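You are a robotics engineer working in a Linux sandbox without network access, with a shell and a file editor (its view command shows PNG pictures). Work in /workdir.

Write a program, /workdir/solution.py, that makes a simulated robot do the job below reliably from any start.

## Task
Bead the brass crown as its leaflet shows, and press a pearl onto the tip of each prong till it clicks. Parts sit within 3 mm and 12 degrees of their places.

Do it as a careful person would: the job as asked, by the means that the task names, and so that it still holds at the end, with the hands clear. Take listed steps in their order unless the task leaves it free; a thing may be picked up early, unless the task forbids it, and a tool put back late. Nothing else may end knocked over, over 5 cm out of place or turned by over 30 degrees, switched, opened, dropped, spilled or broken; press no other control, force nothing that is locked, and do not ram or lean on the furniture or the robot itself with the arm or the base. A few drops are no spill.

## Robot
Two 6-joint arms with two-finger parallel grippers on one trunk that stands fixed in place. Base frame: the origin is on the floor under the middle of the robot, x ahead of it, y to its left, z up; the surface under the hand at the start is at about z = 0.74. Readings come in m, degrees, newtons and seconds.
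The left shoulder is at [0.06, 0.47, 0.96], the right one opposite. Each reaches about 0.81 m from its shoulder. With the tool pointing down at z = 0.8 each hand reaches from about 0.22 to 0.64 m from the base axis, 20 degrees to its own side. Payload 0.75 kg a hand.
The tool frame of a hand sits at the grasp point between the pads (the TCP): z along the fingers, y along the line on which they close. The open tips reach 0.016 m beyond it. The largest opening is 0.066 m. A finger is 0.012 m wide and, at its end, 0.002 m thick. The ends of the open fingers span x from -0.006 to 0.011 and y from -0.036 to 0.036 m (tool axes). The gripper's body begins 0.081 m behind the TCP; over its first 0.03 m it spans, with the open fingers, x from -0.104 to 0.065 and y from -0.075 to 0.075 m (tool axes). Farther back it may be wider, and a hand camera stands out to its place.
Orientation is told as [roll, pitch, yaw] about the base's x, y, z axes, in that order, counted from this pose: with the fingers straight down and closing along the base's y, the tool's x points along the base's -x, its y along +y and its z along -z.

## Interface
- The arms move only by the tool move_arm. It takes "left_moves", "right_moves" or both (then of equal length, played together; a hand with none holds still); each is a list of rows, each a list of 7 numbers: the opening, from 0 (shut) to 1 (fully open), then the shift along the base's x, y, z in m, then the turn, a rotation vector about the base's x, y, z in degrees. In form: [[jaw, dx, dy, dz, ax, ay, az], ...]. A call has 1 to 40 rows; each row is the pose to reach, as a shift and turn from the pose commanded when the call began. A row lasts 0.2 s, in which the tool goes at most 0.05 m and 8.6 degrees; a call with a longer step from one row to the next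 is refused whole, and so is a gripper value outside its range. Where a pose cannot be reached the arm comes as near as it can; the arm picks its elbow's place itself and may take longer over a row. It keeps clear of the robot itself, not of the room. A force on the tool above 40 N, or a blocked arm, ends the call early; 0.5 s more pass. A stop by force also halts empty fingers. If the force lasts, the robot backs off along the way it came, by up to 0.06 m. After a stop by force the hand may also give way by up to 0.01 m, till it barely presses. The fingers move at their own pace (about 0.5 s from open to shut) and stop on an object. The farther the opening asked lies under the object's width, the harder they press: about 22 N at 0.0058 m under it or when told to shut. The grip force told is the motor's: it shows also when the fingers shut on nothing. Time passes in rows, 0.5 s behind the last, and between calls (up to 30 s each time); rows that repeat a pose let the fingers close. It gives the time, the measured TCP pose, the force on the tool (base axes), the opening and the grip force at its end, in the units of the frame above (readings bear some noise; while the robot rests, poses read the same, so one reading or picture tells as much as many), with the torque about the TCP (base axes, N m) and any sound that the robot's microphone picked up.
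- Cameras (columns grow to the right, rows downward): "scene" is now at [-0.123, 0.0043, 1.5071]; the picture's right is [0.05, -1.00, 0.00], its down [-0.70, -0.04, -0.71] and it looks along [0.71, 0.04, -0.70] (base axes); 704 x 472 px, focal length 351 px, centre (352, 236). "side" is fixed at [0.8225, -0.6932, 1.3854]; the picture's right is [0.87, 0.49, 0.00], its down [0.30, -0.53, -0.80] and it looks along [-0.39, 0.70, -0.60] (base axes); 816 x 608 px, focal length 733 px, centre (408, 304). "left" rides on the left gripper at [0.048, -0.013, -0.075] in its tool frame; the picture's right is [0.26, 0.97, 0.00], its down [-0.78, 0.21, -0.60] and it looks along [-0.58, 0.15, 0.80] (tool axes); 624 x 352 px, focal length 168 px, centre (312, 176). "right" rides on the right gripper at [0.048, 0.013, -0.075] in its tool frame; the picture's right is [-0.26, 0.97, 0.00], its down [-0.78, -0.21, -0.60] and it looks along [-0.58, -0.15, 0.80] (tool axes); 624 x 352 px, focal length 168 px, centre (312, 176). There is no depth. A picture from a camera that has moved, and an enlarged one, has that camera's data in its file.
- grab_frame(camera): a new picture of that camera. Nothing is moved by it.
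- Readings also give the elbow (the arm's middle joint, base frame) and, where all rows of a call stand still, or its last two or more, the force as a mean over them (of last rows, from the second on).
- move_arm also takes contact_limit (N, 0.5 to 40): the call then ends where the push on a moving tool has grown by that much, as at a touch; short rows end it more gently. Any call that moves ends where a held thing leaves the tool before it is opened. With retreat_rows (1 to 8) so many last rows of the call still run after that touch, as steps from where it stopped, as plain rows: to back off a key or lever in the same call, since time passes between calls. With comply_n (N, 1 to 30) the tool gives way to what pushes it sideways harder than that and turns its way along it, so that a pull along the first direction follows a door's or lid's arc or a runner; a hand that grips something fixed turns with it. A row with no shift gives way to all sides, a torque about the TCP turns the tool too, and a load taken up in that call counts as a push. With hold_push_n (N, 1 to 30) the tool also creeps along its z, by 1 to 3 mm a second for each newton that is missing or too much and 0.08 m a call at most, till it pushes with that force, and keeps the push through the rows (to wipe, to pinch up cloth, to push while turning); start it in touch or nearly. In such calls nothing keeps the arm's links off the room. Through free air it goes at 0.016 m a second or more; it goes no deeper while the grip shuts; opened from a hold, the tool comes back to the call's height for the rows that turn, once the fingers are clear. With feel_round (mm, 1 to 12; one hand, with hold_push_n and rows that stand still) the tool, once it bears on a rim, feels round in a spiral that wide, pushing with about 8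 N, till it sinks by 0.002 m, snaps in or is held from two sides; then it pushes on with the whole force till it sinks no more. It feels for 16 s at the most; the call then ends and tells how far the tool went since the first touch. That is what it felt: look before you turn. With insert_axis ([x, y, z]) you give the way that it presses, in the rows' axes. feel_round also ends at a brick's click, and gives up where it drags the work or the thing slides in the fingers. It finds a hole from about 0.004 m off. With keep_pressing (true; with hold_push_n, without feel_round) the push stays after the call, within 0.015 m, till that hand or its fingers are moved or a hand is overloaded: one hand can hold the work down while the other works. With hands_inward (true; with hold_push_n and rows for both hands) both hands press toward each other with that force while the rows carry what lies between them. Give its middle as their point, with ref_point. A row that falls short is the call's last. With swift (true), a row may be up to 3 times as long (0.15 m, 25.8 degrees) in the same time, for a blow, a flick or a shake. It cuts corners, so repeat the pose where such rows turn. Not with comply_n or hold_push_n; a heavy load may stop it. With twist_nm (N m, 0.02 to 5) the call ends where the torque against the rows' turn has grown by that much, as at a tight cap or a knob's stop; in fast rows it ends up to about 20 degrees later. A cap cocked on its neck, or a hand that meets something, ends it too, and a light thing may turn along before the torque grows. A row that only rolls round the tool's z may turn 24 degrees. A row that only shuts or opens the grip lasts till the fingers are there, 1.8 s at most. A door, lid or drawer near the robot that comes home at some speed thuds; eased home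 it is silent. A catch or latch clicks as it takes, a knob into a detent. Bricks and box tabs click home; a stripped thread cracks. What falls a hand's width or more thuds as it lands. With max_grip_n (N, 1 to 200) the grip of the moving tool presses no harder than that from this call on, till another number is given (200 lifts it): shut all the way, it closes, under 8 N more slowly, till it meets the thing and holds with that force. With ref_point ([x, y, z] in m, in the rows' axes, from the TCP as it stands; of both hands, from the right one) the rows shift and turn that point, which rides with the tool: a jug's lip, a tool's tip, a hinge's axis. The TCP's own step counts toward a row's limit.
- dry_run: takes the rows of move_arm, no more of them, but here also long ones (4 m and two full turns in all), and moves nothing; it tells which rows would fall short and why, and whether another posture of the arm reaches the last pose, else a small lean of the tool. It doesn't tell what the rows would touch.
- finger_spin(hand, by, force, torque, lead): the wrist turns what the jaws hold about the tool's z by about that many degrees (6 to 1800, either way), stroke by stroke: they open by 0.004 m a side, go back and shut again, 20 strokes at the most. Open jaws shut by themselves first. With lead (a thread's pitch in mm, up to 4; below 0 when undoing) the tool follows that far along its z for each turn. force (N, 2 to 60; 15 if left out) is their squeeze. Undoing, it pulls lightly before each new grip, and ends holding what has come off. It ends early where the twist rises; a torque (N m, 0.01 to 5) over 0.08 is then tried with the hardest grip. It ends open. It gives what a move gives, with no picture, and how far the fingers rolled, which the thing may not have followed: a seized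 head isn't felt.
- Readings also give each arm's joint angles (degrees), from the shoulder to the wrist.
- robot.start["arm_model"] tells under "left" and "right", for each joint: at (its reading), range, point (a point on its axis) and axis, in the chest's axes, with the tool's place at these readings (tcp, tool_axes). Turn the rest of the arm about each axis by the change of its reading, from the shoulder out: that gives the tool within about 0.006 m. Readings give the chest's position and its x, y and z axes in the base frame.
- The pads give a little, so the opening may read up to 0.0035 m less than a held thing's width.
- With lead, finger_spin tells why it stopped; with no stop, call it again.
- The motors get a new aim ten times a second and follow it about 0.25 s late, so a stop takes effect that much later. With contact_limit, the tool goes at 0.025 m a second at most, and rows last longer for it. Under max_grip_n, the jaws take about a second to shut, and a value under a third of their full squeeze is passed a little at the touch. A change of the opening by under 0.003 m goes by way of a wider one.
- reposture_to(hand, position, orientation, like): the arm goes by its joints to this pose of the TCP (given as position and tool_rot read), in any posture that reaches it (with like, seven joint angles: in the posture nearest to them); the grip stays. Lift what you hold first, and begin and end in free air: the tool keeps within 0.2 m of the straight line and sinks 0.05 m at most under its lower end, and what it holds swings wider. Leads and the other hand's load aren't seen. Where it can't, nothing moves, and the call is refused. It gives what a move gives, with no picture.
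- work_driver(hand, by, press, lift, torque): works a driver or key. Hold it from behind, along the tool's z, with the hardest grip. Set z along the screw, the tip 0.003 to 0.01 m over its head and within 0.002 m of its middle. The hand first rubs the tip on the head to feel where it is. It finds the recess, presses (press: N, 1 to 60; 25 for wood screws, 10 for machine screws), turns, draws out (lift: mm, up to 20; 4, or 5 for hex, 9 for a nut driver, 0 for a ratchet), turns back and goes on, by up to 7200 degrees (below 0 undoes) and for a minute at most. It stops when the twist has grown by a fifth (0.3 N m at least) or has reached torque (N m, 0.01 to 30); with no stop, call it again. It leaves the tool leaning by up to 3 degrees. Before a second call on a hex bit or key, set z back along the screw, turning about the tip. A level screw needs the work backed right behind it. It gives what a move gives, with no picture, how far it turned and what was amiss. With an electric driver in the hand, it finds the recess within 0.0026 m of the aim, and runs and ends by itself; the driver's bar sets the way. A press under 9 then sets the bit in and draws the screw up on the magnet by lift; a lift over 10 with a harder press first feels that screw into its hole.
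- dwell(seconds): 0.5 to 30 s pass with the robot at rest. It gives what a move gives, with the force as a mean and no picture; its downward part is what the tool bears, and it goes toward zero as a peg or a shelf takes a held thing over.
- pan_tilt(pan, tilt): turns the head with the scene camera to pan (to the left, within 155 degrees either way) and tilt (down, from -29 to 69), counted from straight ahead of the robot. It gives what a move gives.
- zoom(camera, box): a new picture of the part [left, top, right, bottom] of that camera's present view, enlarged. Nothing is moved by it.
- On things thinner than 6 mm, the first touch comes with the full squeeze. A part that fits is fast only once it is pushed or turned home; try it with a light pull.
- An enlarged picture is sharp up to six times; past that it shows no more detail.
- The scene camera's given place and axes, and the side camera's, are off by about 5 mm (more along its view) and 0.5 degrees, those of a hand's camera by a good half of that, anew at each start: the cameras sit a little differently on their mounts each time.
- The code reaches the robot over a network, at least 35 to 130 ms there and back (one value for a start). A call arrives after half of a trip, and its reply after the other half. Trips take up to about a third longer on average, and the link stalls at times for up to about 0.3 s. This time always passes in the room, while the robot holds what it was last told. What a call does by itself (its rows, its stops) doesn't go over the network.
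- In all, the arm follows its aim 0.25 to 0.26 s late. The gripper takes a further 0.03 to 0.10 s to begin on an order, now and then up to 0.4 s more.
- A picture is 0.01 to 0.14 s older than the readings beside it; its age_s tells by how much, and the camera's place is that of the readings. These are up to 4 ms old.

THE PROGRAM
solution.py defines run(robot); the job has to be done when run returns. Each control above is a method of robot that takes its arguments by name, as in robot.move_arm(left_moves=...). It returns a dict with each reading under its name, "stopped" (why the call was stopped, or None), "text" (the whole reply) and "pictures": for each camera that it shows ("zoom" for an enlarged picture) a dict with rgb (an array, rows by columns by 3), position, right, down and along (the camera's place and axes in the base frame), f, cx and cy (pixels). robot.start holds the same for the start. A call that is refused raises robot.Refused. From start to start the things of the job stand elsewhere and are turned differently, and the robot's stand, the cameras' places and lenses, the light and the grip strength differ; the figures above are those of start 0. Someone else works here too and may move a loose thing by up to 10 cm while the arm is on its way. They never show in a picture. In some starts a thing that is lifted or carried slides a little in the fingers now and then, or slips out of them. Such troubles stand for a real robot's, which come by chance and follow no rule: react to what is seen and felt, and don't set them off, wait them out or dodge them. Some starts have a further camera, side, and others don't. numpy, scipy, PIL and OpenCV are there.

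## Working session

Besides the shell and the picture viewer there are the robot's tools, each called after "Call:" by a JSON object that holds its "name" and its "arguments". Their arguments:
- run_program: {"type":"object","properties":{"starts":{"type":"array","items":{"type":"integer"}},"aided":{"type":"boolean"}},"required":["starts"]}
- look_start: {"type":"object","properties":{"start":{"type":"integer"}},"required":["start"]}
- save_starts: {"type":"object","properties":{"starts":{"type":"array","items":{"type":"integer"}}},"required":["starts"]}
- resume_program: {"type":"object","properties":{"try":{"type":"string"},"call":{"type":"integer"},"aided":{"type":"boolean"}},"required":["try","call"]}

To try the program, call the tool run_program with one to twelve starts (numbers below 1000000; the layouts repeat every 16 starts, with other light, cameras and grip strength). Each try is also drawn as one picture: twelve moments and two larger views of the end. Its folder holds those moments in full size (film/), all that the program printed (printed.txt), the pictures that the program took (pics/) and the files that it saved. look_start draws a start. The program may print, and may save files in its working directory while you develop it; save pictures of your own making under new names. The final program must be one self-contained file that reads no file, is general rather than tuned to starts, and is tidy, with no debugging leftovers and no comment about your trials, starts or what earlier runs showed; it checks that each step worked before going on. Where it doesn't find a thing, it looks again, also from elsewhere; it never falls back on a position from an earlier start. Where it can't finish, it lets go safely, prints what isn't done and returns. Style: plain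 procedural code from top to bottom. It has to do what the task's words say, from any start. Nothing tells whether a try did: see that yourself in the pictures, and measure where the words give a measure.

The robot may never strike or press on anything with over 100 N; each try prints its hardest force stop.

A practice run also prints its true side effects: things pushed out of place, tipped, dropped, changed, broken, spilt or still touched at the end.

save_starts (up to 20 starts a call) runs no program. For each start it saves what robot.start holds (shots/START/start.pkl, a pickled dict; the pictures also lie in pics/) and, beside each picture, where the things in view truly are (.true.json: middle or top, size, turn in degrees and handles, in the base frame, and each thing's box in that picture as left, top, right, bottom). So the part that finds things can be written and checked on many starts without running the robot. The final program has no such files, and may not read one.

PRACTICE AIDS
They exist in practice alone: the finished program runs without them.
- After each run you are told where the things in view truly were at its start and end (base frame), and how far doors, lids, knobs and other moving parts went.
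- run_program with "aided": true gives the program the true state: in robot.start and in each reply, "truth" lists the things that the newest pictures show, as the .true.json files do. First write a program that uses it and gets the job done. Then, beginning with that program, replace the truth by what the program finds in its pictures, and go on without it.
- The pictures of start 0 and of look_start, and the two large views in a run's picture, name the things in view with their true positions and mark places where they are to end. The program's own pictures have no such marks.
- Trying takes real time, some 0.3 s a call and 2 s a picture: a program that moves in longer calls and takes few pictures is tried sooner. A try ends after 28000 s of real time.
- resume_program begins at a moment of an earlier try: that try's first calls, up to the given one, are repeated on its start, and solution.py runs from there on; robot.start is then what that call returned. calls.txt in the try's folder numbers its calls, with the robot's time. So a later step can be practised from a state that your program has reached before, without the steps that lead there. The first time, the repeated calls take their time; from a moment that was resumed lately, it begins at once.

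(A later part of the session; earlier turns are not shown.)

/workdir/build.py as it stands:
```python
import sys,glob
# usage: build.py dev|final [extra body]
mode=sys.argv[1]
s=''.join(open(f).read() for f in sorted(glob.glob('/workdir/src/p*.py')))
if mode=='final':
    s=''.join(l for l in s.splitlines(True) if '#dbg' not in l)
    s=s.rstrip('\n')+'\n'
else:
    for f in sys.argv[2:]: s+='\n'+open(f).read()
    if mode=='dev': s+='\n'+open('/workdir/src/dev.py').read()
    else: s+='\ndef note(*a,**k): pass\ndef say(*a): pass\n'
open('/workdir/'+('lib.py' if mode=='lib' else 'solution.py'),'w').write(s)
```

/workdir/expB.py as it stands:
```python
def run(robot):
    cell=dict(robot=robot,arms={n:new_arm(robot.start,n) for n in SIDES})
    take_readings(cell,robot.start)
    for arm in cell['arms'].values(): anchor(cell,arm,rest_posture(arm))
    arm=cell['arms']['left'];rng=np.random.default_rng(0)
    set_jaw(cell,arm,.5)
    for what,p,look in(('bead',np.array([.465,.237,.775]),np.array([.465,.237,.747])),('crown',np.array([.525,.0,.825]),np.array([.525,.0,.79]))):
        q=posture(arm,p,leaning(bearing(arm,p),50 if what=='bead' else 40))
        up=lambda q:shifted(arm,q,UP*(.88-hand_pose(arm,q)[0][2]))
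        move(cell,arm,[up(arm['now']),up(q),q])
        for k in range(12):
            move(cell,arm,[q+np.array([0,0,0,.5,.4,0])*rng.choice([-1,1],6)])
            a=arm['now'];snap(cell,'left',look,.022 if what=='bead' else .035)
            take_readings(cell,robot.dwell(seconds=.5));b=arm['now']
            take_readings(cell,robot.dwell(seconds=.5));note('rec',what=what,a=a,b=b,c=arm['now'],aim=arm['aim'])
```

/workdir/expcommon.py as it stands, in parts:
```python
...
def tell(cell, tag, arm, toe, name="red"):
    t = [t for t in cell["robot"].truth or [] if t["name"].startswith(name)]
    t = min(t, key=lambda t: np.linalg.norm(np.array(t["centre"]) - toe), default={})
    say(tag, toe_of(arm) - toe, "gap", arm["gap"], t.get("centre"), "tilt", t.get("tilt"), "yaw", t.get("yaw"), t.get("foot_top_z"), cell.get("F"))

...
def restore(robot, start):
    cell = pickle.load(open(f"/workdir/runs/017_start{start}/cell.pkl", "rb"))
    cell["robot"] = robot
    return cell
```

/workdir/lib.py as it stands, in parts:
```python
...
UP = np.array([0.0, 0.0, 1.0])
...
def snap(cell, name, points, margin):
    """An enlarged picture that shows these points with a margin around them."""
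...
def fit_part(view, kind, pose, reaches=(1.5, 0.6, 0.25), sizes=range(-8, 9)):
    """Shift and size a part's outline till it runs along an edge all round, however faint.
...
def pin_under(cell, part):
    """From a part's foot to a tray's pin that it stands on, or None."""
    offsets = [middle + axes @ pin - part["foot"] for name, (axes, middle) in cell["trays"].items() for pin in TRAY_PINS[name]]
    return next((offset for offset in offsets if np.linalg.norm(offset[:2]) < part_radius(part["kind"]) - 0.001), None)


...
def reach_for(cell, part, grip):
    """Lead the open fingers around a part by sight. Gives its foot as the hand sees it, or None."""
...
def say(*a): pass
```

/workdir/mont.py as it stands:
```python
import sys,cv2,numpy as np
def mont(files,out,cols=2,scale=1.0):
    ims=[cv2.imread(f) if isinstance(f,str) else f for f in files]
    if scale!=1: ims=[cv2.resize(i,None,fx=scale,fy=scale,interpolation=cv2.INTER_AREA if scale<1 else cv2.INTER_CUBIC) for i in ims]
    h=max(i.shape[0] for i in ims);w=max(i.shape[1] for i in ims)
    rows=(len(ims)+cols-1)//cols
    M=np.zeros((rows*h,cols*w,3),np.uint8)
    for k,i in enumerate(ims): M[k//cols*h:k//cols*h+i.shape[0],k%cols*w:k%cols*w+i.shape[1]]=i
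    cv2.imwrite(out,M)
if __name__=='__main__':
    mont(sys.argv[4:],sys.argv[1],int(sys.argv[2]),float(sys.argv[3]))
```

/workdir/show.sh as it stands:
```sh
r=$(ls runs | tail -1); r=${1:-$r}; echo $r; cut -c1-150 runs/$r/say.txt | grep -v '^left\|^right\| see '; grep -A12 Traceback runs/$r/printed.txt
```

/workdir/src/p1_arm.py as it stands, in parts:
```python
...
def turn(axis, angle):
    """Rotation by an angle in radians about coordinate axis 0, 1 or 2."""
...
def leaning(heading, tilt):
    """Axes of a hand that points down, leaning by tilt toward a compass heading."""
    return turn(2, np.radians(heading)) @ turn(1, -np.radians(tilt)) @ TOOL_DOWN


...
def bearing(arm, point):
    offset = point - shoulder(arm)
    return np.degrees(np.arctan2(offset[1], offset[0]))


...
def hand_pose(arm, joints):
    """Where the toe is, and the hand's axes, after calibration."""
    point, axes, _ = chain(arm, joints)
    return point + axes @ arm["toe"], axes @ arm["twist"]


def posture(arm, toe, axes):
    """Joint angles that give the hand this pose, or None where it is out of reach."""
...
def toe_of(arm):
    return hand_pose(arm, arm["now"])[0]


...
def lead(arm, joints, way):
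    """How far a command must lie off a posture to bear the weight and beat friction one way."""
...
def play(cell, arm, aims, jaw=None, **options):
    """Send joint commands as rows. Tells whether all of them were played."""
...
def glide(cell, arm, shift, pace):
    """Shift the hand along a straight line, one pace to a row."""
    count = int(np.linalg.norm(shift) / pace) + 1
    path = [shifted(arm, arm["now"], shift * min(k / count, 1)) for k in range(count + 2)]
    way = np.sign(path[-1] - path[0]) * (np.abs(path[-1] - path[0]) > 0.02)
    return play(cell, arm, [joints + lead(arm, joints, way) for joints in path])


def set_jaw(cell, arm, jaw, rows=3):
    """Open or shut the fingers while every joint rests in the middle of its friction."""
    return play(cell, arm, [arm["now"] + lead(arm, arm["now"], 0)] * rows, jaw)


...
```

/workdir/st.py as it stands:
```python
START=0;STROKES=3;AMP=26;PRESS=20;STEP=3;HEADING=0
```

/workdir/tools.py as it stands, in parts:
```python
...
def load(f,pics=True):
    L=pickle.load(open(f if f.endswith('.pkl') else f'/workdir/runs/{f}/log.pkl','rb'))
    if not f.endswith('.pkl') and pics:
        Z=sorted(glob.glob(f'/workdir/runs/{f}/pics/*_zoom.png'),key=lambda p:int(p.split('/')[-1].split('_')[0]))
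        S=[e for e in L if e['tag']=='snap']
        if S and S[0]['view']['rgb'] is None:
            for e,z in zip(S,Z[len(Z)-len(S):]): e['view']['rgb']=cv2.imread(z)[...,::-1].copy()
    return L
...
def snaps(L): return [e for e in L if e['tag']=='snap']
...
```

```bash
cd /workdir; cat src/p4_survey.py src/p5_plan.py src/dev.py; cat expcommon.py
```

```text
# ---------------------------------------------------------------- surveying the table

def from_above(views, colour, height):
    """How much each millimetre of a level plane over the table looks like a colour."""
    x, y = np.meshgrid(GRID_X, GRID_Y, indexing="ij")
    likeness = np.zeros(x.shape, np.float32)
    for view in views:
        pixels = project(view, np.dstack([x, y, np.full(x.shape, TABLE + height)]))
        shown = np.all((pixels > 0) & (pixels < view["hidden"].shape[::-1]), axis=-1)
        likeness = np.maximum(likeness, sample(view["maps"][colour], pixels) * shown)
    return likeness


def tray_ring(inset, spacing):
    """Points around a tray, so far inside its outer edge."""
    corners = (TRAY_HALF - inset) * np.array([[1, 1, 0], [-1, 1, 0], [-1, -1, 0], [1, -1, 0], [1, 1, 0]])
    return np.vstack([np.linspace(a, b, int(np.linalg.norm(b - a) / spacing), endpoint=False)
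                      for a, b in zip(corners, corners[1:])])


def find_trays(cell, views):
    """The poses of the trays to the left and right of the crown, by their wooden rims."""
    levels = [(cv2.GaussianBlur(from_above(views, "wood", height), (0, 0), 1), tray_ring(inset, 0.008))
              for height, inset in ((0.002, 0.001), (0.011, 0.0015), (0.011, 0.0065))]
    trays = {}
    for name, side in SIDES.items():
        best = np.array([cell["stand"][0], cell["stand"][1] + 0.25 * side, 0])
        for step, counts in ((0.004, (15, 20, 5)), (0.0007, (6, 6, 5))):
            guesses = best + np.array(list(itertools.product(*[range(-n, n + 1) for n in counts]))) * step * [1, 1, 9]
            x, y, yaw = guesses.T[..., None]
            scores = 0
            for wood, ring in levels:
                rows = x + ring[:, 0] * np.cos(yaw) - ring[:, 1] * np.sin(yaw) - GRID_X[0]
                columns = y + ring[:, 0] * np.sin(yaw) + ring[:, 1] * np.cos(yaw) - GRID_Y[0]
                scores = scores + sample(wood, 1000 * np.dstack([columns, rows]) + 0.5).mean(1) / len(levels)
            best = guesses[scores.argmax()]
        note("trays", best=scores.max())  #dbg
        if scores.max() > 0.45:
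            trays[name] = turn(2, best[2]), np.r_[best[:2], TABLE]
    return trays


def floor_at(cell, point):
    """The height of what a part would stand on here."""
    if np.linalg.norm((point - cell["stand"])[:2]) < STAND_RADIUS:
        return TABLE + STAND_HEIGHT
    for axes, middle in cell["trays"].values():
        if np.all(np.abs((point - middle) @ axes)[:2] < TRAY_HALF[:2]):
            return TABLE + TRAY_FLOOR
    return TABLE


def blobs(view, kind):
    """Pixels at which a round patch of a part's colour and size stands out from its ground."""
    height, width = view["hidden"].shape
    size = 1000 * part_radius(kind) * pixels_per_mm(view, onto_level(view, np.array([width, height]) / 2, TABLE))
    likeness = 4 * np.log(view["maps"][kind] + 1) if kind == "pearl" else view["maps"][kind]
    soft = cv2.GaussianBlur(likeness, (0, 0), 0.2 * size)
    steps = [np.rint(1.6 * size * turn(2, angle)[:2, 0]).astype(int) for angle in np.radians(np.arange(0, 360, 30))]
    around = np.sort([np.roll(soft, step, (0, 1)) for step in steps], axis=0)[-3]
    contrast = cv2.GaussianBlur(likeness, (0, 0), 0.45 * size) - around
    peaks = (contrast == cv2.dilate(contrast, np.ones((15, 15)))) & (contrast > (0.08 if kind == "pearl" else 0.3))
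    return np.argwhere(peaks)[np.argsort(-contrast[peaks])][:40, ::-1] + 0.5


def find_parts(cell, views):
    """The loose parts that these pictures of the head show."""
    found = []
    for view, kind in itertools.product(views, PROFILES):
        half = UP * part_height(kind) / 2
        for pixel in blobs(view, kind):
            guess = onto_level(view, pixel, TABLE + 0.003 + half[2])
            if not (0.22 < guess[0] < cell["stand"][0] + 0.165 and abs(guess[1]) < 0.6):
                continue
            level = floor_at(cell, guess) + half[2]
            pose, share = fit_part(view, kind, (np.eye(3), onto_level(view, pixel, level) - half), (3, 1))
            pixel = project(view, pose[1] + half)
            middle = onto_level(view, pixel, level)
            size = np.linalg.norm(middle - view["eye"]) / np.linalg.norm(pose[1] + half - view["eye"])
            inner = pixel + np.array([[[0, 0], [3, 3], [-3, 3], [3, -3], [-3, -3], [0, 5], [5, 0], [-5, 0]]])
            score = share * np.median(sample(view["maps"]["white" if kind == "pearl" else kind], inner))
            score -= abs(np.log(size))
            if score > (0.5 if kind == "pearl" else 0.37) and not on_crown(cell, view, middle):
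                found.append(dict(kind=kind, foot=middle - half, score=score))
    parts = []
    for part in sorted(found, key=lambda part: -part["score"]):
        if all(np.linalg.norm(part["foot"] - other["foot"]) > 0.012 for other in parts):
            parts.append(part)
    return parts


def on_crown(cell, view, point):
    """Whether a point lies on the line of sight to one of the parts that are already threaded."""
    return any(np.linalg.norm(np.cross(foot + UP * part_height(kind) / 2 - point, unit(point - view["eye"]))) < 0.007
               for kind, foot in threaded(cell, cell["crown"]))


def threaded(cell, crown):
    """The kind and the foot of every part on the prongs."""
    return [(kind, seat(crown, prong, stack[:k])) for prong, stack in enumerate(cell["stacks"])
            for k, kind in enumerate(stack)]


def seat(crown, prong, stack):
    return crown[1] + crown[0] @ (CUPS[prong] + UP * sum(part_height(kind) - 0.0003 for kind in stack))


def prong_tip(crown, prong):
    return crown[1] + crown[0] @ (CUPS[prong] + UP * PRONG_LENGTHS[prong])


def posts(points, radius, top):
    """Obstacles are upright cylinders: rows of x, y, radius and the height of the top."""
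    points = np.reshape(points, (-1, 3))
    return np.column_stack([points[:, :2], np.full(len(points), radius), np.broadcast_to(top, len(points))])


def find_furniture(cell, views):
    """The trays, the cloth pouches, the crown's stand and the leaflet behind it, as obstacles."""
    pieces = [posts(cell["stand"], STAND_RADIUS, TABLE + STAND_HEIGHT)]
    for name, (axes, middle) in cell["trays"].items():
        pieces.append(posts(tray_ring(0.004, 0.004) @ axes.T + middle, 0.0042, TABLE + TRAY_RIM))
        pieces.append(posts(np.array(TRAY_PINS[name]) @ axes.T + middle, 0.0005, TABLE + TRAY_FLOOR + 0.004))
    cloth = np.maximum(from_above(views, "teal", 0.003), from_above(views, "purple", 0.003)) > 0.5
    rows, columns = 8 * np.argwhere(cv2.erode(cloth.astype(np.uint8), np.ones((7, 7)))[::8, ::8]).T
    behind = GRID_X[rows] > cell["stand"][0] + 0.09
    pieces.append(posts(np.c_[GRID_X[rows], GRID_Y[columns], 0 * rows][behind], 0.005, TABLE + 0.025))
    for height, across in itertools.product(np.arange(0.03, 0.25, 0.04), np.arange(-0.26, 0.27, 0.02)):
        pieces.append(posts(cell["stand"] + [0.16 + 0.4 * height, across, 0], 0.015, TABLE + height))
    return np.vstack(pieces)


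def survey(cell):
    """With both arms out of the way, map the table from the head."""
    for arm in cell["arms"].values():
        rest(cell, arm)
    views = [snap(cell, "scene", list(itertools.product((0.28, 0.78), (y - 0.2, y + 0.2), [TABLE])), 0)
             for y in (0.38, 0, -0.38)]
    cell["trays"] = find_trays(cell, views)
    cell["furniture"] = find_furniture(cell, views)
    cell["parts"] = find_parts(cell, views)
    say("survey", " ".join(p["kind"][:2] + "%d" % (100 * p["score"]) for p in cell["parts"]))  #dbg
    note("survey", parts=[dict(p) for p in cell["parts"]], trays=cell["trays"], furniture=cell["furniture"], crown=cell["crown"], stand=cell["stand"])  #dbg


# ---------------------------------------------------------------- choosing grips and paths

def obstacles(cell, but_part=None, but_prong=None):
    """All that a hand must keep clear of, without the part or the prong that it works on."""
    crown = cell["crown"]
    angles = np.radians(np.arange(0, 360, 3))
    band = crown[1] + RING * np.c_[np.cos(angles), np.sin(angles), 0 * angles]
    pieces = [cell["furniture"], posts(band, 0.002, crown[1][2] - 0.003)]
    things = [(part["kind"], part["foot"]) for part in cell["parts"] if part is not but_part]
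    for prong, stack in enumerate(cell["stacks"]):
        if prong != but_prong:
            tip = prong_tip(crown, prong)
            pieces += [posts(tip, 0.0012, tip[2]), posts(tip, 0.006, crown[1][2])]
            things += [(kind, seat(crown, prong, stack[:k])) for k, kind in enumerate(stack)]
    for kind, foot in things:
        for width, height in ((1, 0.75), (0.75, 1)):
            pieces.append(posts(foot, width * part_radius(kind), foot[2] + height * part_height(kind)))
    return np.vstack(pieces)


def hand_points(gaps):
    """Points on the edges of a hand, from its toe and in its axes, with the fingers at these gaps."""
    depths = np.array([0, 2, 4, 7, 10, 14, 19, 25, 32, 40, 52, 66, 80]) / 1000
    edges = [np.c_[np.interp(depths, (0, 0.04, 0.08), xs), np.interp(depths, (0, 0.04, 0.08), ys), -depths]
             for xs, ys in FINGER_EDGES]
    finger = np.vstack(edges + [[[-0.003, 0.0015, 0], [-0.0065, 0.0015, 0]]])
    fingers = [(finger + [0, gap / 2, 0]) * [1, side, 1] for gap in gaps for side in (1, -1)]
    body = [(x, y, z) for x, half, z in BODY_EDGES for y in np.linspace(-half, half, int(half / 0.006) + 1)]
    return np.vstack(fingers + [body])


def clearance(toe, axes, points, walls):
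    """The least room that a hand has; its far parts need more, as their place is less sure."""
    placed = toe + points @ axes.T
    doubt = 0.06 * np.linalg.norm(points, axis=1)
    room = np.min((placed[:, 2] - TABLE - doubt)[doubt > 0.004])
    low = placed[:, 2] - doubt < walls[:, 3].max(initial=0) + 0.02
    near = np.all((walls[:, :2] + walls[:, 2:3] + 0.02 > placed[:, :2].min(0))
                  & (walls[:, :2] - walls[:, 2:3] - 0.02 < placed[:, :2].max(0)), axis=1)
    placed, doubt, walls = placed[low], doubt[low], walls[near]
    aside = np.hypot(placed[:, :1] - walls[:, 0], placed[:, 1:2] - walls[:, 1]) - walls[:, 2]
    above = placed[:, 2:] - walls[:, 3]
    gaps = np.hypot(aside.clip(0), above.clip(0)) + np.maximum(aside, above).clip(max=0)
    return min(room, np.min(gaps - doubt[:, None], initial=1))


def grip_offset(kind, heading, tilt):
    """From a part's foot to the toe, so that its waist lies well within the fingertips."""
    back = (part_height(kind) / 2 - 0.0012) * np.tan(np.radians(45 - tilt))
    return 0.0012 * UP - back * turn(2, np.radians(heading))[:, 0]


def best_grip(arm, kind, foot, tilt, walls, spares, failed=()):
    """The heading and the opening at which a leaning hand has the most room around a part."""
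    best = dict(cost=np.inf)
    walls = walls[walls[:, 3] > foot[2] + 0.002] if foot[2] < TABLE + CUP_HEIGHT - 0.01 else walls
    for offset, spare in itertools.product(sorted(range(-80, 81, 8), key=abs), spares):
        heading = bearing(arm, foot) + offset
        cost = (offset / 28)**2 + 350 * (spares[0] - spare)
        cost += sum(12 * np.exp(-((heading - other) / 15)**2) for other in failed)
        if cost >= best["cost"]:
            continue
        axes, toe = leaning(heading, tilt), foot + grip_offset(kind, heading, tilt)
        beyond = 0.012 * unit((foot - shoulder(arm)) * [1, 1, 0])
        if any(posture(arm, toe + beyond + UP * height, axes) is None for height in (0, 0.05)):
            continue
        width = 2 * part_radius(kind)
        points = hand_points((width, width + spare, width + 2 * spare))
        sight = np.linspace(axes.T @ (foot + 0.005 * UP - toe), arm["eye"] - arm["toe"], 20)[2:10]
        room = clearance(toe, axes, np.vstack([points, sight]), walls)
        cost += 0.5 * max(0, 4.5 - 1000 * room)**2
        if cost < best["cost"]:
            best = dict(cost=cost, arm=arm, heading=heading, tilt=tilt, foot=foot, joints=posture(arm, toe, axes),
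                        jaw=(width + 2 * spare) / FULL_GAP)
            best["room"] = room  #dbg
    return best


def cheapest(options):
    return min(options, key=lambda option: option["cost"], default=dict(cost=np.inf))


def pin_under(cell, part):
    """From a part's foot to a tray's pin that it stands on, or None."""
    offsets = [middle + axes @ pin - part["foot"] for name, (axes, middle) in cell["trays"].items() for pin in TRAY_PINS[name]]
    return next((offset for offset in offsets if np.linalg.norm(offset[:2]) < part_radius(part["kind"]) - 0.001), None)


def pick_grips(cell, arm, part, tilts):
    """A part's best grip at each tilt. One that stands on a pin takes a steep hand, which can pry."""
    walls, free = obstacles(cell, but_part=part), pin_under(cell, part) is None
    failed = [heading for place, name, heading in cell["failed"]
              if name == arm["name"] and np.linalg.norm(place - part["foot"]) < 0.008]
    return [best_grip(arm, part["kind"], part["foot"], tilt, walls, (0.008, 0.005, 0.003), failed)
            if free or tilt <= PRYING_TILT else dict(cost=np.inf) for tilt in tilts]


def free_spots(walls, near):
    """Places on the bare table in front of the crown, the nearest first."""
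    spots = [np.array([x, y, TABLE]) for x in np.arange(0.31, 0.46, 0.035) for y in np.arange(-0.35, 0.36, 0.035)]
    spots = [spot for spot in spots if np.min(np.linalg.norm(walls[:, :2] - spot[:2], axis=1) - walls[:, 2]) > 0.035]
    return sorted(spots, key=lambda spot: np.linalg.norm(spot - near))


def plan_relay(cell, part, taker):
    """How to move a part to a free spot from which an arm can take it to the crown."""
    kind, walls, options = part["kind"], obstacles(cell, but_part=part), []
    for giver in cell["arms"].values():
        grips = [dict(grip, cost=grip["cost"] + ((grip["tilt"] - 30) / 12)**2)
                 for grip in pick_grips(cell, giver, part, TABLE_TILTS) if grip["cost"] < np.inf]
        take = cheapest(grips)
        if take["cost"] == np.inf:
            continue
        for spot in free_spots(walls, part["foot"]):
            cost = take["cost"] + 6 * np.linalg.norm(spot - part["foot"])
            if cost < cheapest(options)["cost"]:
                leave = best_grip(giver, kind, spot, take["tilt"], walls, (0.005,))
                retake = best_grip(taker, kind, spot, CROWN_TILTS[1], walls, (0.008,))
                options.append(dict(cost=cost + leave["cost"] + retake["cost"], part=part, take=take, leave=leave))
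    return cheapest(options)


def lacking(cell, kind):
    """How many parts of a kind are still to go onto the crown."""
    return sum(list(step.values()).count(kind) for step in STEPS) - sum(stack.count(kind) for stack in cell["stacks"])


def plan_next(cell, wanted):
    """The easiest next move toward filling these prongs: straight onto one, or to a free spot."""
    direct, takers, takes = [], {}, {}
    parts = [part for kind in sorted(set(wanted.values()))
             for part in [part for part in cell["parts"] if part["kind"] == kind][:lacking(cell, kind)]]
    for (prong, kind), arm in itertools.product(wanted.items(), cell["arms"].values()):
        if arm["side"] * (prong - 3) > 0:
            continue
        goal = seat(cell["crown"], prong, cell["stacks"][prong]) + UP * LAST_SLIDE * (kind != "pearl")
        walls = obstacles(cell, but_prong=prong)
        leaves = [best_grip(arm, kind, goal, tilt, walls, (0.004, 0.002)) for tilt in CROWN_TILTS]
        if cheapest(leaves)["cost"] < takers.get(prong, (np.inf,))[0]:
            takers[prong] = cheapest(leaves)["cost"], arm
        for index, part in enumerate(parts):
            if part["kind"] != kind or cheapest(leaves)["cost"] == np.inf:
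                continue
            if (index, arm["name"]) not in takes:
                takes[index, arm["name"]] = pick_grips(cell, arm, part, CROWN_TILTS)
            for take, leave, tilt in zip(takes[index, arm["name"]], leaves, CROWN_TILTS):
                cost = take["cost"] + leave["cost"] + ((tilt - 38) / 6)**2
                order = 2 * (arm is not cell["busy"]) - 4 * arm["side"] * part["foot"][1] - 0.5 * (prong == 3)
                direct.append(dict(cost=cost + order, effort=cost, part=part, take=take, leave=leave, prong=prong))
    easy = cheapest(option for option in direct if option["effort"] < 7)
    if easy["cost"] < np.inf:
        return easy
    relays = []
    for part in parts:
        needy = [takers[prong] for prong in takers if wanted[prong] == part["kind"]]
        if needy and part.get("relayed", 0) < 2:
            effort, taker = min(needy, key=lambda need: need[0])
            relay = plan_relay(cell, part, taker)
            relays.append(dict(relay, cost=relay["cost"] + effort + 4))
    return cheapest([dict(option, cost=option["effort"]) for option in direct] + relays)


def clear_path(cell, arm, goal, jaw):
    """Postures that lead to a goal over a path that is no higher than it needs to be."""
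    ends = arm["now"], goal
    heights = [hand_pose(arm, end)[0][2] for end in ends]
    points, walls = hand_points((arm["gap"], FULL_GAP * (jaw or 0))), obstacles(cell)
    for height in np.arange(TABLE + 0.04, TABLE + 0.15, 0.01):
        start, end = (shifted(arm, joints, UP * max(0, height - z)) for joints, z in zip(ends, heights))
        if all(clearance(*hand_pose(arm, joints), points, walls) > 0.014 for joints in stretch(arm, start, end, 0.012)):
            break
    note("travel", height=height)  #dbg
    return [start] * int(height > heights[0]) + [end] + [goal] * int(height > heights[1])


def travel(cell, arm, goal, jaw=None):
    """Go to a posture with the other arm out of the way. A move that ends early is taken up once more."""
    for other in cell["arms"].values():
        if other is not arm and other is cell["busy"]:
            rest(cell, other)
    cell["busy"] = arm
    return any(move(cell, arm, clear_path(cell, arm, goal, jaw), jaw) for _ in range(2))


def rest(cell, arm):
    if arm is cell["busy"]:
        travel(cell, arm, rest_posture(arm))
        cell["busy"] = None


import pickle as _pk, time as _tm, traceback as _tb
_LOG = []
def note(tag, **kw): _LOG.append(dict(tag=tag, **kw))
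_N = [0]
def say(*a):
    def f(x):
        if isinstance(x, np.ndarray): return '[' + ' '.join('%.1f' % (1000 * v) for v in x) + ']'
        if isinstance(x, (float, np.floating)): return '%.4f' % x
        return str(x)
    s = '%4d ' % _N[0] + ' '.join(map(f, a)); note('say', text=s)
    with open('say.txt', 'a') as h: h.write(s + '\n')
    if a[0] in ('SETBACK', 'NOT SEEN', 'NO CLICK', 'NO SIGHT'): print(s)
class _W:
    def __init__(s, r): s._r = r; s.start = r.start; s.Refused = r.Refused; s.n = 0; s.truth = r.start.get('truth')
    def __getattr__(s, k):
        f = getattr(s._r, k)
        def g(**kw):
            t = _tm.time(); r = f(**kw); s.n += 1; _N[0] = s.n
            if r.get('truth') is not None: s.truth = r['truth']
            d = {a: b for a, b in r.items() if a != 'pictures'}
            d['pictures'] = {a: {x: y for x, y in b.items() if x != 'rgb'} for a, b in (r.get('pictures') or {}).items()}
            _LOG.append(dict(tag='call', n=s.n, name=k, kw=kw, r=d, wall=_tm.time() - t))
            return r
        return g
_run = run
def run(robot):
    np.set_printoptions(suppress=True, precision=4, linewidth=200)
    t = _tm.time()
    try: _run(_W(robot))
    except Exception: print(_tb.format_exc())
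    finally: _pk.dump(_LOG, open('log.pkl', 'wb')); print('wall %.0f cpu %.0f' % (_tm.time() - t, _tm.process_time()))

import pickle, glob
STIFFNESS = np.array([43, 265, 227, 10.4, 37, 10.4])
def pushing(arm, joints, force):
    return np.degrees(np.degrees(chain(arm, joints)[2][:3]).T @ force / STIFFNESS)

def tell(cell, tag, arm, toe, name="red"):
    t = [t for t in cell["robot"].truth or [] if t["name"].startswith(name)]
    t = min(t, key=lambda t: np.linalg.norm(np.array(t["centre"]) - toe), default={})
    say(tag, toe_of(arm) - toe, "gap", arm["gap"], t.get("centre"), "tilt", t.get("tilt"), "yaw", t.get("yaw"), t.get("foot_top_z"), cell.get("F"))

def look(cell, arm, scene=False):
    cell["F"] = cell["reply"].get(arm["name"] + "_force")
    snap(cell, arm["name"], toe_of(arm), 0.035)
    if scene: snap(cell, "scene", cell["trays"]["left"][1], 0.13)

def restore(robot, start):
    cell = pickle.load(open(f"/workdir/runs/017_start{start}/cell.pkl", "rb"))
    cell["robot"] = robot
    return cell
```

```bash
cd /workdir; ls shots; python3 - <<'E'
import json,glob
for s in (0,5,10):
    f=sorted(glob.glob(f'shots/{s}/pics/*scene*.true.json'))
    d=json.load(open(f[0]))
    d=d if isinstance(d,list) else d.get('things',d)
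    print(s)
    for t in d:
        if s==0 or 'red' in t['name'] or 'tray' in t['name']:
            print({k:v for k,v in t.items() if k not in('box',)})
E
cat expF.py
```

```text
0
1
10
11
12
13
14
15
2
3
4
5
6
7
8
9
0
{'name': 'blue crown bead', 'centre': [0.414, 0.231, 0.747], 'size': [0.016, 0.015, 0.015], 'yaw': -51.0, 'tilt': 0, 'foot_top_z': [0.74, 0.755]}
{'name': 'green crown bead', 'centre': [0.465, 0.237, 0.747], 'size': [0.016, 0.015, 0.015], 'yaw': 153.0, 'tilt': 0, 'foot_top_z': [0.74, 0.755]}
{'name': 'red crown bead', 'centre': [0.388, 0.153, 0.749], 'size': [0.019, 0.018, 0.019], 'yaw': 123.0, 'tilt': 0, 'foot_top_z': [0.74, 0.759]}
{'name': 'green crown bead', 'centre': [0.602, 0.353, 0.747], 'size': [0.016, 0.015, 0.015], 'yaw': 108.0, 'tilt': 0, 'foot_top_z': [0.74, 0.755]}
{'name': 'red crown bead', 'centre': [0.435, -0.115, 0.749], 'size': [0.019, 0.018, 0.019], 'yaw': -16.0, 'tilt': 0, 'foot_top_z': [0.74, 0.759]}
{'name': 'yellow crown bead', 'centre': [0.458, 0.307, 0.745], 'size': [0.017, 0.016, 0.011], 'yaw': -120.0, 'tilt': 0, 'foot_top_z': [0.74, 0.751]}
{'name': 'red crown bead', 'centre': [0.579, 0.165, 0.756], 'size': [0.019, 0.018, 0.019], 'yaw': 46.0, 'tilt': 0, 'foot_top_z': [0.746, 0.765]}
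{'name': 'green crown bead', 'centre': [0.661, 0.337, 0.747], 'size': [0.016, 0.015, 0.015], 'yaw': 171.0, 'tilt': 0, 'foot_top_z': [0.74, 0.755]}
{'name': 'blue crown bead', 'centre': [0.457, 0.076, 0.747], 'size': [0.016, 0.015, 0.015], 'yaw': 129.0, 'tilt': 0, 'foot_top_z': [0.74, 0.755]}
{'name': 'pearl', 'centre': [0.61, -0.303, 0.753], 'size': [0.016, 0.016, 0.014], 'yaw': -147.0, 'tilt': 0, 'foot_top_z': [0.746, 0.759]}
{'name': 'pearl', 'centre': [0.528, -0.3, 0.753], 'size': [0.016, 0.016, 0.014], 'yaw': 169.0, 'tilt': 0, 'foot_top_z': [0.746, 0.759]}
{'name': 'pearl', 'centre': [0.426, -0.294, 0.747], 'size': [0.016, 0.016, 0.014], 'yaw': 79.0, 'tilt': 0, 'foot_top_z': [0.74, 0.754]}
{'name': 'pearl', 'centre': [0.654, -0.236, 0.753], 'size': [0.016, 0.016, 0.014], 'yaw': -150.0, 'tilt': 0, 'foot_top_z': [0.746, 0.759]}
{'name': 'pearl', 'centre': [0.438, -0.249, 0.747], 'size': [0.016, 0.016, 0.014], 'yaw': -5.0, 'tilt': 0, 'foot_top_z': [0.74, 0.754]}
{'name': 'pearl', 'centre': [0.427, -0.159, 0.747], 'size': [0.016, 0.016, 0.014], 'yaw': 171.0, 'tilt': 0, 'foot_top_z': [0.74, 0.754]}
{'name': 'pearl', 'centre': [0.416, -0.381, 0.747], 'size': [0.016, 0.016, 0.014], 'yaw': 136.0, 'tilt': 0, 'foot_top_z': [0.74, 0.754]}
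5
{'name': 'red crown bead', 'centre': [0.339, 0.136, 0.749], 'size': [0.019, 0.018, 0.019], 'yaw': -117.0, 'tilt': 0, 'foot_top_z': [0.74, 0.759]}
{'name': 'red crown bead', 'centre': [0.526, 0.256, 0.756], 'size': [0.019, 0.018, 0.019], 'yaw': 54.0, 'tilt': 0, 'foot_top_z': [0.747, 0.766]}
{'name': 'red crown bead', 'centre': [0.599, 0.338, 0.749], 'size': [0.019, 0.018, 0.019], 'yaw': 74.0, 'tilt': 0, 'foot_top_z': [0.74, 0.759]}
10
{'name': 'red crown bead', 'centre': [0.415, 0.012, 0.749], 'size': [0.019, 0.018, 0.019], 'yaw': -14.0, 'tilt': 0, 'foot_top_z': [0.74, 0.759]}
{'name': 'red crown bead', 'centre': [0.619, 0.272, 0.756], 'size': [0.019, 0.018, 0.019], 'yaw': -94.0, 'tilt': 2, 'foot_top_z': [0.746, 0.766]}
{'name': 'red crown bead', 'centre': [0.635, 0.449, 0.749], 'size': [0.019, 0.018, 0.019], 'yaw': -78.0, 'tilt': 0, 'foot_top_z': [0.74, 0.759]}
def run(robot):
    global grip_offset
    cell = restore(robot, START)
    part = next(p for p in cell["parts"] if p["kind"] in ("red", "green", "blue") and pin_under(cell, p) is not None)
    pin = pin_under(cell, part)
    arm = cell["arms"]["left"]
    def grip_offset(kind, heading, tilt): return 0.0097 * UP + leaning(heading, tilt) @ np.array([0.0062, 0, 0.0065])
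    b = bearing(arm, part["foot"]); heading = b + HEADING
    twist = (b - np.degrees(np.arctan2(pin[1], pin[0])) + 90) % 180 - 90
    if TWIST:
        h = b - twist / 2
        tilt = next(t for t in range(4, 40, 2) if posture(arm, part["foot"] + [0.02, -0.005, 0], leaning(h, t)) is not None)
        grip = dict(arm=arm, heading=h, tilt=tilt, foot=part["foot"], jaw=0.5, joints=posture(arm, part["foot"] + grip_offset(0, h, tilt), leaning(h, tilt)))
        foot = reach_for(cell, part, grip)
        set_jaw(cell, arm, 0, rows=4)
        toe, axes = hand_pose(arm, arm["now"])
        tell(cell, "grip", arm, toe)
        pivot = foot + pin
        move(cell, arm, [posture(arm, pivot + turn(2, np.radians(a)) @ (toe - pivot), turn(2, np.radians(a)) @ axes) for a in np.linspace(0, twist, 5)[1:]])
        set_jaw(cell, arm, 0.5, rows=4)
        snap(cell, "left", toe_of(arm), 0.09)
        tell(cell, "twisted %d" % twist, arm, toe)
        part["foot"] = part["foot"] + (pin - turn(2, np.radians(twist)) @ pin)
        arm["errors"].append((part["foot"], foot + (pin - turn(2, np.radians(twist)) @ pin) - part["foot"]))
    for tilt in range(4, 40, 2):
        grip = dict(arm=arm, heading=heading, tilt=tilt, foot=part["foot"], jaw=0.5, joints=posture(arm, part["foot"] + grip_offset(0, heading, tilt), leaning(heading, tilt)))
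        if all(posture(arm, part["foot"] + [0.015, -0.005, 0], spin(np.radians(a) * turn(2, np.radians(heading))[:, 0]) @ leaning(heading, tilt)) is not None for a in (-AMP, AMP)): break
    say("pin", pin, part["kind"], part["foot"], grip["tilt"], grip["heading"], b)
    foot = reach_for(cell, part, grip)
    set_jaw(cell, arm, 0, rows=4, )
    play(cell, arm, [arm["aim"]] * 2, max_grip_n=GRIP)
    toe, axes = hand_pose(arm, arm["now"])
    centre = foot + 0.0097 * UP
    held = axes.T @ (centre - toe) * [1, 0, 1]
    ahead, across, _ = hand_directions(arm)
    shift = np.zeros(3)
    def at(angle):
        roll = spin(np.radians(angle) * ahead)
        return posture(arm, centre + shift + roll @ (toe - centre), roll @ axes)
    def rock(a, b, press):
        path = [at(x) for x in list(np.linspace(a, b, int(abs(b - a) / STEP) + 1)) + [b]]
        way = np.sign(path[-1] - path[0]) * (np.abs(path[-1] - path[0]) > 0.1)
        return [p + lead(arm, p, way) + pushing(arm, p, -press * UP) for p in path]
    def track(held):
        cell["F"] = cell["reply"].get(arm["name"] + "_force")
        t, a = hand_pose(arm, arm["now"])
        view = snap(cell, arm["name"], t, 0.03)
        (_, f), share = fit_part(view, "red", (np.eye(3), t + a @ held - 0.0097 * UP), (3, 1, 0.3), sizes=(0,))
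        return a.T @ (f + 0.0097 * UP - t), share
    first, share = track(held)
    now = first
    tell(cell, "grip", arm, toe); say("held", held, first, share)
    for stroke in range(STROKES):
        play(cell, arm, rock(0, -AMP, PRESS) + rock(-AMP, AMP, PRESS) + rock(AMP, 0, PRESS))
        now, share = track(now)
        tell(cell, "cycle", arm, toe); say("   drift", now - first, share)
        shift = shift + ahead * (ahead @ axes @ (now - first))
        if arm["gap"] < 0.01: return
    set_jaw(cell, arm, 0, rows=2)
    snap(cell, "left", toe_of(arm), 0.09)
    tell(cell, "middle", arm, toe)
    glide(cell, arm, 0.016 * UP, 0.004)
    snap(cell, "left", toe_of(arm), 0.09)
    tell(cell, "lift", arm, toe)
```

View /workdir/start0/pics/000_side.png

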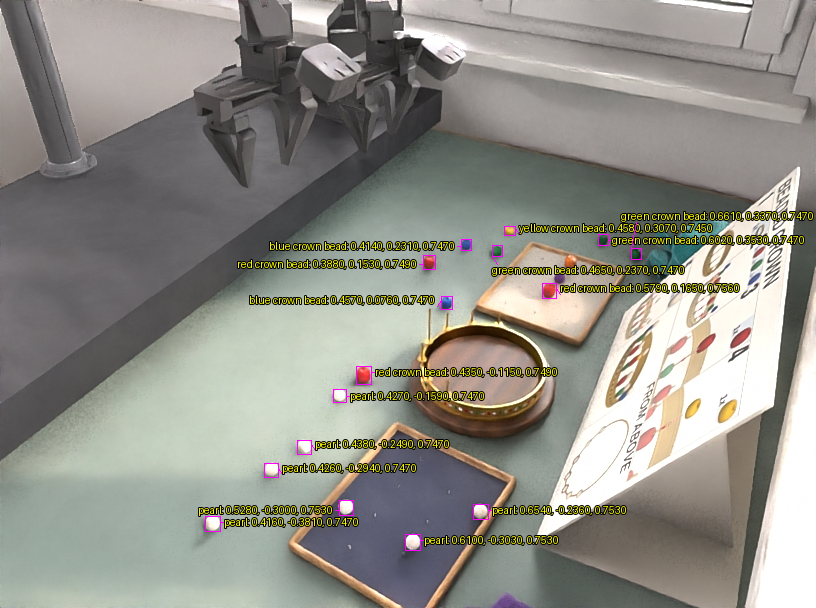

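```bash
cd /workdir; ls runs | tr '\n' ' '; echo; grep -n "turn(2\|twist" expA.py expB.py expC.py expD.py expE.py | cut -c1-200; cat runs/028*/say.txt | cut -c1-170; cat t17.py | head -30
```

```text
002_start0 003_start0 004_start0 005_start0 005_start1 005_start13 005_start6 006_start0 006_start2 006_start3 006_start5 007_start0 007_start3 007_start5 008_start0 009_start1 009_start2 009_start3 009_start4 009_start5 009_start6 009_start7 009_start8 010_start10 010_start11 010_start12 010_start13 010_start14 010_start15 010_start9 011_start0 012_start0 013_start0 013_start4 014_start0 014_start12 014_start14 014_start3 015_start0 015_start10 015_start15 015_start5 016_start17 016_start18 016_start19 016_start20 016_start22 016_start23 016_start24 016_start25 016_start27 016_start28 016_start29 016_start31 017_start0 017_start10 017_start5 018_start5 019_start5 020_start0 021_start10 022_start0 023_start10 024_start0 025_start5 026_start0 027_start0 028_start0 029_start0 
expA.py:9:    best=max((slide(v,crown_outline,None,(turn(2,np.radians(a)),np.array([.57,0,.78])),.13) for a in range(-24,25,4)),key=lambda x:x[1])
expE.py:24:    def grip_offset(kind, heading, tilt): return 0.0005 * UP - 0.0075 * turn(2, np.radians(heading))[:, 0]
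   2 see red [0.9 -1.3 -33.2]
   4 see red [-0.5 1.4 0.9]
   8 before grip [-0.5 0.5 0.8]
   9 grip [0.0 0.0 0.0] gap 0.0177 [0.579, 0.164, 0.756] tilt 2 yaw 40.0000 [0.746, 0.766] None
  12 twisted 78 [-6.8 -6.8 2.7] gap 0.0326 [0.564, 0.16, 0.756] tilt 5 yaw 107.0000 [0.745, 0.766] None
  12 pin [-1.6 -4.5 -6.0] red [571.8 157.7 746.0] 10 -30.9438 -30.9438
  14 see red [-0.8 -2.7 -30.9]
  16 see red [1.5 -1.0 0.6]
  17 before grip [0.4 0.2 0.8]
  20 grip [0.0 0.0 0.0] gap 0.0177 [0.564, 0.16, 0.756] tilt 5 yaw 107.0000 [0.745, 0.766] [12.3, -7.4, 1.7]
  20 held [-6.4 0.0 -7.1] [-6.6 -0.1 -7.2] 0.5556
  22 cycle [-1.2 0.4 -0.5] gap 0.0177 [0.562, 0.161, 0.756] tilt 10 yaw 113.0000 [0.745, 0.768] [17.4, -10.5, -2.4]
  22    drift [0.2 0.2 0.1] 0.4064
  24 cycle [-1.6 -0.3 -0.5] gap 0.0176 [0.56, 0.161, 0.756] tilt 5 yaw 111.0000 [0.745, 0.767] [17.4, -11.1, -1.8]
  24    drift [1.6 0.2 1.1] 0.3895
  26 cycle [-3.1 0.7 -0.4] gap 0.0175 [0.557, 0.164, 0.756] tilt 3 yaw 112.0000 [0.746, 0.766] [15.4, -9.3, -3.2]
  26    drift [3.1 0.5 2.1] 0.3116
  28 cycle [-4.8 2.7 -0.1] gap 0.0176 [0.554, 0.166, 0.756] tilt 3 yaw 112.0000 [0.746, 0.766] [14.7, -9.8, -1.5]
  28    drift [4.0 0.5 2.8] 0.2886
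  30 cycle [-7.6 4.1 -0.3] gap 0.0180 [0.549, 0.169, 0.756] tilt 3 yaw 114.0000 [0.746, 0.766] [13.4, -8.0, -4.7]
  30    drift [5.2 0.6 3.6] 0.2574
  31 stopped: stopped in row 9 (left hand): the held thing left the tool; the commanded pose is now the measured one time: 99.9
left_position: [0.5566, 0.1711, 0.7643]
left_tool_rot: [-11.7, -7.6, -27.7]
left_force: [-7.3, 3.9, 0.9]
left_torque: [-0.08, -0.35, 0.05]
left_finger_gap: 0.0002
left_grip_force: 17.1
left_joint angles: [27.0, 55.1, 0.0, 59.5, 13.9, 58.8, -8.1]
left_elbow: [0.3055, 0.3454, 1.0817]
right_
  33 cycle [-10.2 7.9 1.8] gap 0.0002 [0.537, 0.176, 0.756] tilt 2 yaw 117.0000 [0.746, 0.765] [6.6, -2.7, -0.7]
  33    drift [5.7 -1.0 4.3] 0.0604
# montage of the snaps with given call numbers
from tools import *
import sys
L=load(sys.argv[1]);want=[int(a) for a in sys.argv[2:]];ims=[]
for e in snaps(L):
    if e['n'] in want:
        im=np.ascontiguousarray(e['view']['rgb'][...,::-1]);im=cv2.resize(im,(640,int(640*im.shape[0]/im.shape[1])),interpolation=cv2.INTER_AREA)
        im=np.pad(im,((0,max(0,430-im.shape[0])),(0,0),(0,0)))[:430] if any(x['name']=='scene' for x in snaps(L) if x['n'] in want) else im
        cv2.putText(im,str(e['n']),(5,20),0,.7,(0,0,255),2);ims.append(im)
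ims+=[0*ims[0]]*(len(ims)%2)
cv2.imwrite('/workdir/pics/m.png',np.vstack([np.hstack(ims[k:k+2]) for k in range(0,len(ims),2)]))
```

```bash
cd /workdir; cat > expH.py <<'E'
def run(robot):
    global grip_offset
    cell = restore(robot, START)
    part = next(p for p in cell["parts"] if p["kind"] in ("red", "green", "blue") and pin_under(cell, p) is not None)
    pin = pin_under(cell, part) * [1, 1, 0]
    arm = cell["arms"]["left"]
    def grip_offset(kind, heading, tilt): return 0.0097 * UP + leaning(heading, tilt) @ np.array([0.0062, 0, 0.0075])
    heading = bearing(arm, part["foot"])
    for tilt in range(4, 40, 2):
        grip = dict(arm=arm, heading=heading, tilt=tilt, foot=part["foot"], jaw=0.5, joints=posture(arm, part["foot"] + grip_offset(0, heading, tilt), leaning(heading, tilt)))
        if all(posture(arm, part["foot"] + [0.015, -0.005, 0], leaning(heading + a, tilt)) is not None for a in (-AMP, AMP)): break
    say("pin", pin, part["kind"], part["foot"], grip["tilt"], grip["heading"])
    foot = reach_for(cell, part, grip)
    set_jaw(cell, arm, 0, rows=4)
    toe, axes = hand_pose(arm, arm["now"])
    pivot = foot + pin
    held = axes.T @ (foot + 0.0097 * UP - toe) * [1, 0, 1]
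    def at(angle):
        r = turn(2, np.radians(angle))
        return posture(arm, pivot + LIFT * UP + r @ (toe - pivot), r @ axes)
    def twist(a, b):
        path = [at(x) for x in np.linspace(a, b, int(abs(b - a) / 6.5) + 2)]
        return [q + lead(arm, q, np.sign(q - p) * (np.abs(q - p) > 0.02)) for p, q in zip(path, path[1:])]
    def track(held):
        cell["F"] = cell["reply"].get(arm["name"] + "_force")
        t, a = hand_pose(arm, arm["now"])
        view = snap(cell, arm["name"], t, 0.09)
        (_, f), share = fit_part(view, "red", (np.eye(3), t + a @ held - 0.0097 * UP), (3, 1, 0.3), sizes=(0,))
        return a.T @ (f + 0.0097 * UP - t), share
    first, share = track(held)
    tell(cell, "grip", arm, toe)
    glide(cell, arm, LIFT * UP, 0.003)
    now, share = track(first)
    tell(cell, "lifted", arm, toe)
    for stroke in range(STROKES):
        aims = twist(0, -AMP)
        for _ in range(REPEAT): aims += twist(-AMP, AMP) + twist(AMP, -AMP)
        play(cell, arm, aims + twist(-AMP, 0))
        now, share = track(now)
        tell(cell, "cycle", arm, toe); say("   drift", now - first, share)
        if arm["gap"] < 0.01: return
    glide(cell, arm, 0.012 * UP, 0.004)
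    snap(cell, "left", toe_of(arm), 0.09)
    tell(cell, "lift", arm, toe)
E
echo "START=0;AMP=55;LIFT=0.006;STROKES=5;REPEAT=3" > st.py; python3 build.py dev expcommon.py st.py expH.py
```

```text
(no output)
```

Call:
{"name": "resume_program", "arguments": {"try": "017_start0", "call": 18, "aided": true}}

```text
start 0: the program ran to its end; ended at 67 s after 14 calls; force stops 0; side effects: none; picture: runs/030_start0/film.png
truly, at the start (base frame, m): blue crown bead middle [0.414, 0.231, 0.747], turned -51.0 degrees; green crown bead middle [0.465, 0.237, 0.747], turned 153.0 degrees; red crown bead middle [0.388, 0.153, 0.749], turned 123.0 degrees; green crown bead middle [0.602, 0.353, 0.747], turned 108.0 degrees; red crown bead middle [0.435, -0.115, 0.749], turned -16.0 degrees; yellow crown bead middle [0.458, 0.307, 0.745], turned -120.0 degrees; red crown bead middle [0.579, 0.165, 0.756], turned 46.0 degrees; green crown bead middle [0.661, 0.337, 0.747], turned 171.0 degrees; blue crown bead middle [0.457, 0.076, 0.747], turned 129.0 degrees; pearl middle [0.61, -0.303, 0.753], turned -147.0 degrees; pearl middle [0.528, -0.3, 0.753], turned 169.0 degrees; pearl middle [0.426, -0.294, 0.747], turned 79.0 degrees; pearl middle [0.654, -0.236, 0.753], turned -150.0 degrees; pearl middle [0.438, -0.249, 0.747], turned -5.0 degrees; pearl middle [0.427, -0.159, 0.747], turned 171.0 degrees; pearl middle [0.416, -0.381, 0.747], turned 136.0 degrees
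truly, at the end (base frame, m): blue crown bead middle [0.414, 0.231, 0.747], turned -51.0 degrees; green crown bead middle [0.417, 0.201, 0.747], turned 61.0 degrees; red crown bead middle [0.388, 0.153, 0.749], turned 123.0 degrees; green crown bead middle [0.602, 0.353, 0.747], turned 108.0 degrees; red crown bead middle [0.435, -0.115, 0.749], turned -16.0 degrees; yellow crown bead middle [0.458, 0.307, 0.745], turned -120.0 degrees; red crown bead middle [0.573, 0.184, 0.756], turned 20.0 degrees; green crown bead middle [0.661, 0.337, 0.747], turned 171.0 degrees; blue crown bead middle [0.457, 0.076, 0.747], turned 129.0 degrees; pearl middle [0.61, -0.303, 0.753], turned -147.0 degrees; pearl middle [0.528, -0.3, 0.753], turned 169.0 degrees; pearl middle [0.426, -0.294, 0.747], turned 79.0 degrees; pearl middle [0.654, -0.236, 0.753], turned -150.0 degrees; pearl middle [0.438, -0.249, 0.747], turned -5.0 degrees; pearl middle [0.427, -0.159, 0.747], turned 171.0 degrees; pearl middle [0.416, -0.381, 0.747], turned 136.0 degrees
wall 84 cpu 3
```

```bash
cd /workdir; sh show.sh | cut -c1-170 | head -30; python3 t17.py 030_start0 10 12 14 16; python3 - <<'E'
from tools import *
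print([e['n'] for e in snaps(load('030_start0'))])
E
```

```text
030_start0
   0 pin [-1.6 -4.5 -0.0] red [577.5 159.8 746.0] 18 -30.9438
   6 before grip [0.5 -0.1 -0.1]
   8 grip [0.0 0.0 0.0] gap 0.0182 [0.578, 0.165, 0.755] tilt 2 yaw 41.0000 [0.746, 0.765] [-2.9, 1.9, -0.1]
  10 lifted [-2.1 1.8 0.2] gap 0.0181 [0.575, 0.168, 0.755] tilt 1 yaw 41.0000 [0.746, 0.765] [5.3, -3.4, -7.1]
  12 stopped: stopped in row 10 (left hand): the held thing left the tool; the commanded pose is now the measured one time: 65.9
  14 cycle [-0.1 0.2 5.2] gap 0.0000 [0.573, 0.184, 0.756] tilt 2 yaw 21.0000 [0.746, 0.765] [-11.3, 5.5, 0.5]
  14    drift [-0.7 -1.4 -0.2] 0.1432
[2, 4, 6, 8, 10, 14]
```

```bash
cd /workdir; python3 t17.py 030_start0 6 8 10 14; python3 - <<'E'
from tools import *
L=load('030_start0')
for e in L:
    if e['tag']=='play' : print(np.round(e['before'][0],1), np.round(e['aims'][min(9,len(e['aims'])-1)],1), np.round(e['now'],1), len(e['aims']))
E
```

```text
[46.3 38.8 74.  -1.  29.   0.9] [30.8 49.  63.6 -0.1 49.4  2. ] [30.5 49.7 64.4 -0.2 49.7  1.7] 14
[30.5 49.7 64.4 -0.2 49.7  1.7] [30.1 51.5 61.4  0.2 49.9  1.3] [30.3 51.8 62.2  0.  50.2  1.4] 3
[30.3 51.8 62.2  0.  50.2  1.4] [30.3 53.7 61.3  0.  47.8  1.4] [30.3 54.3 61.6  0.  48.6  1.4] 7
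[30.3 54.3 61.6  0.  48.6  1.4] [30.3 53.2 61.2  0.  48.5  1.4] [30.3 54.3 61.6  0.1 48.6  1.4] 4
[30.3 54.3 61.6  0.1 48.6  1.4] [30.3 51.6 61.3  0.1 49.3  1.4] [30.3 54.3 61.5 -0.1 49.6  1.5] 5
[30.3 54.3 61.5 -0.1 49.6  1.5] [ 26.4  59.   46.6  13.5  63.2 -56.1] [ 27.   58.2  53.2  11.7  57.5 -43. ] 40
[ 27.   58.2  53.2  11.7  57.5 -43. ] [ 29.4  52.2  60.5   3.5  49.9 -11.1] [ 28.   55.8  57.5   8.5  53.5 -29.3] 40
```

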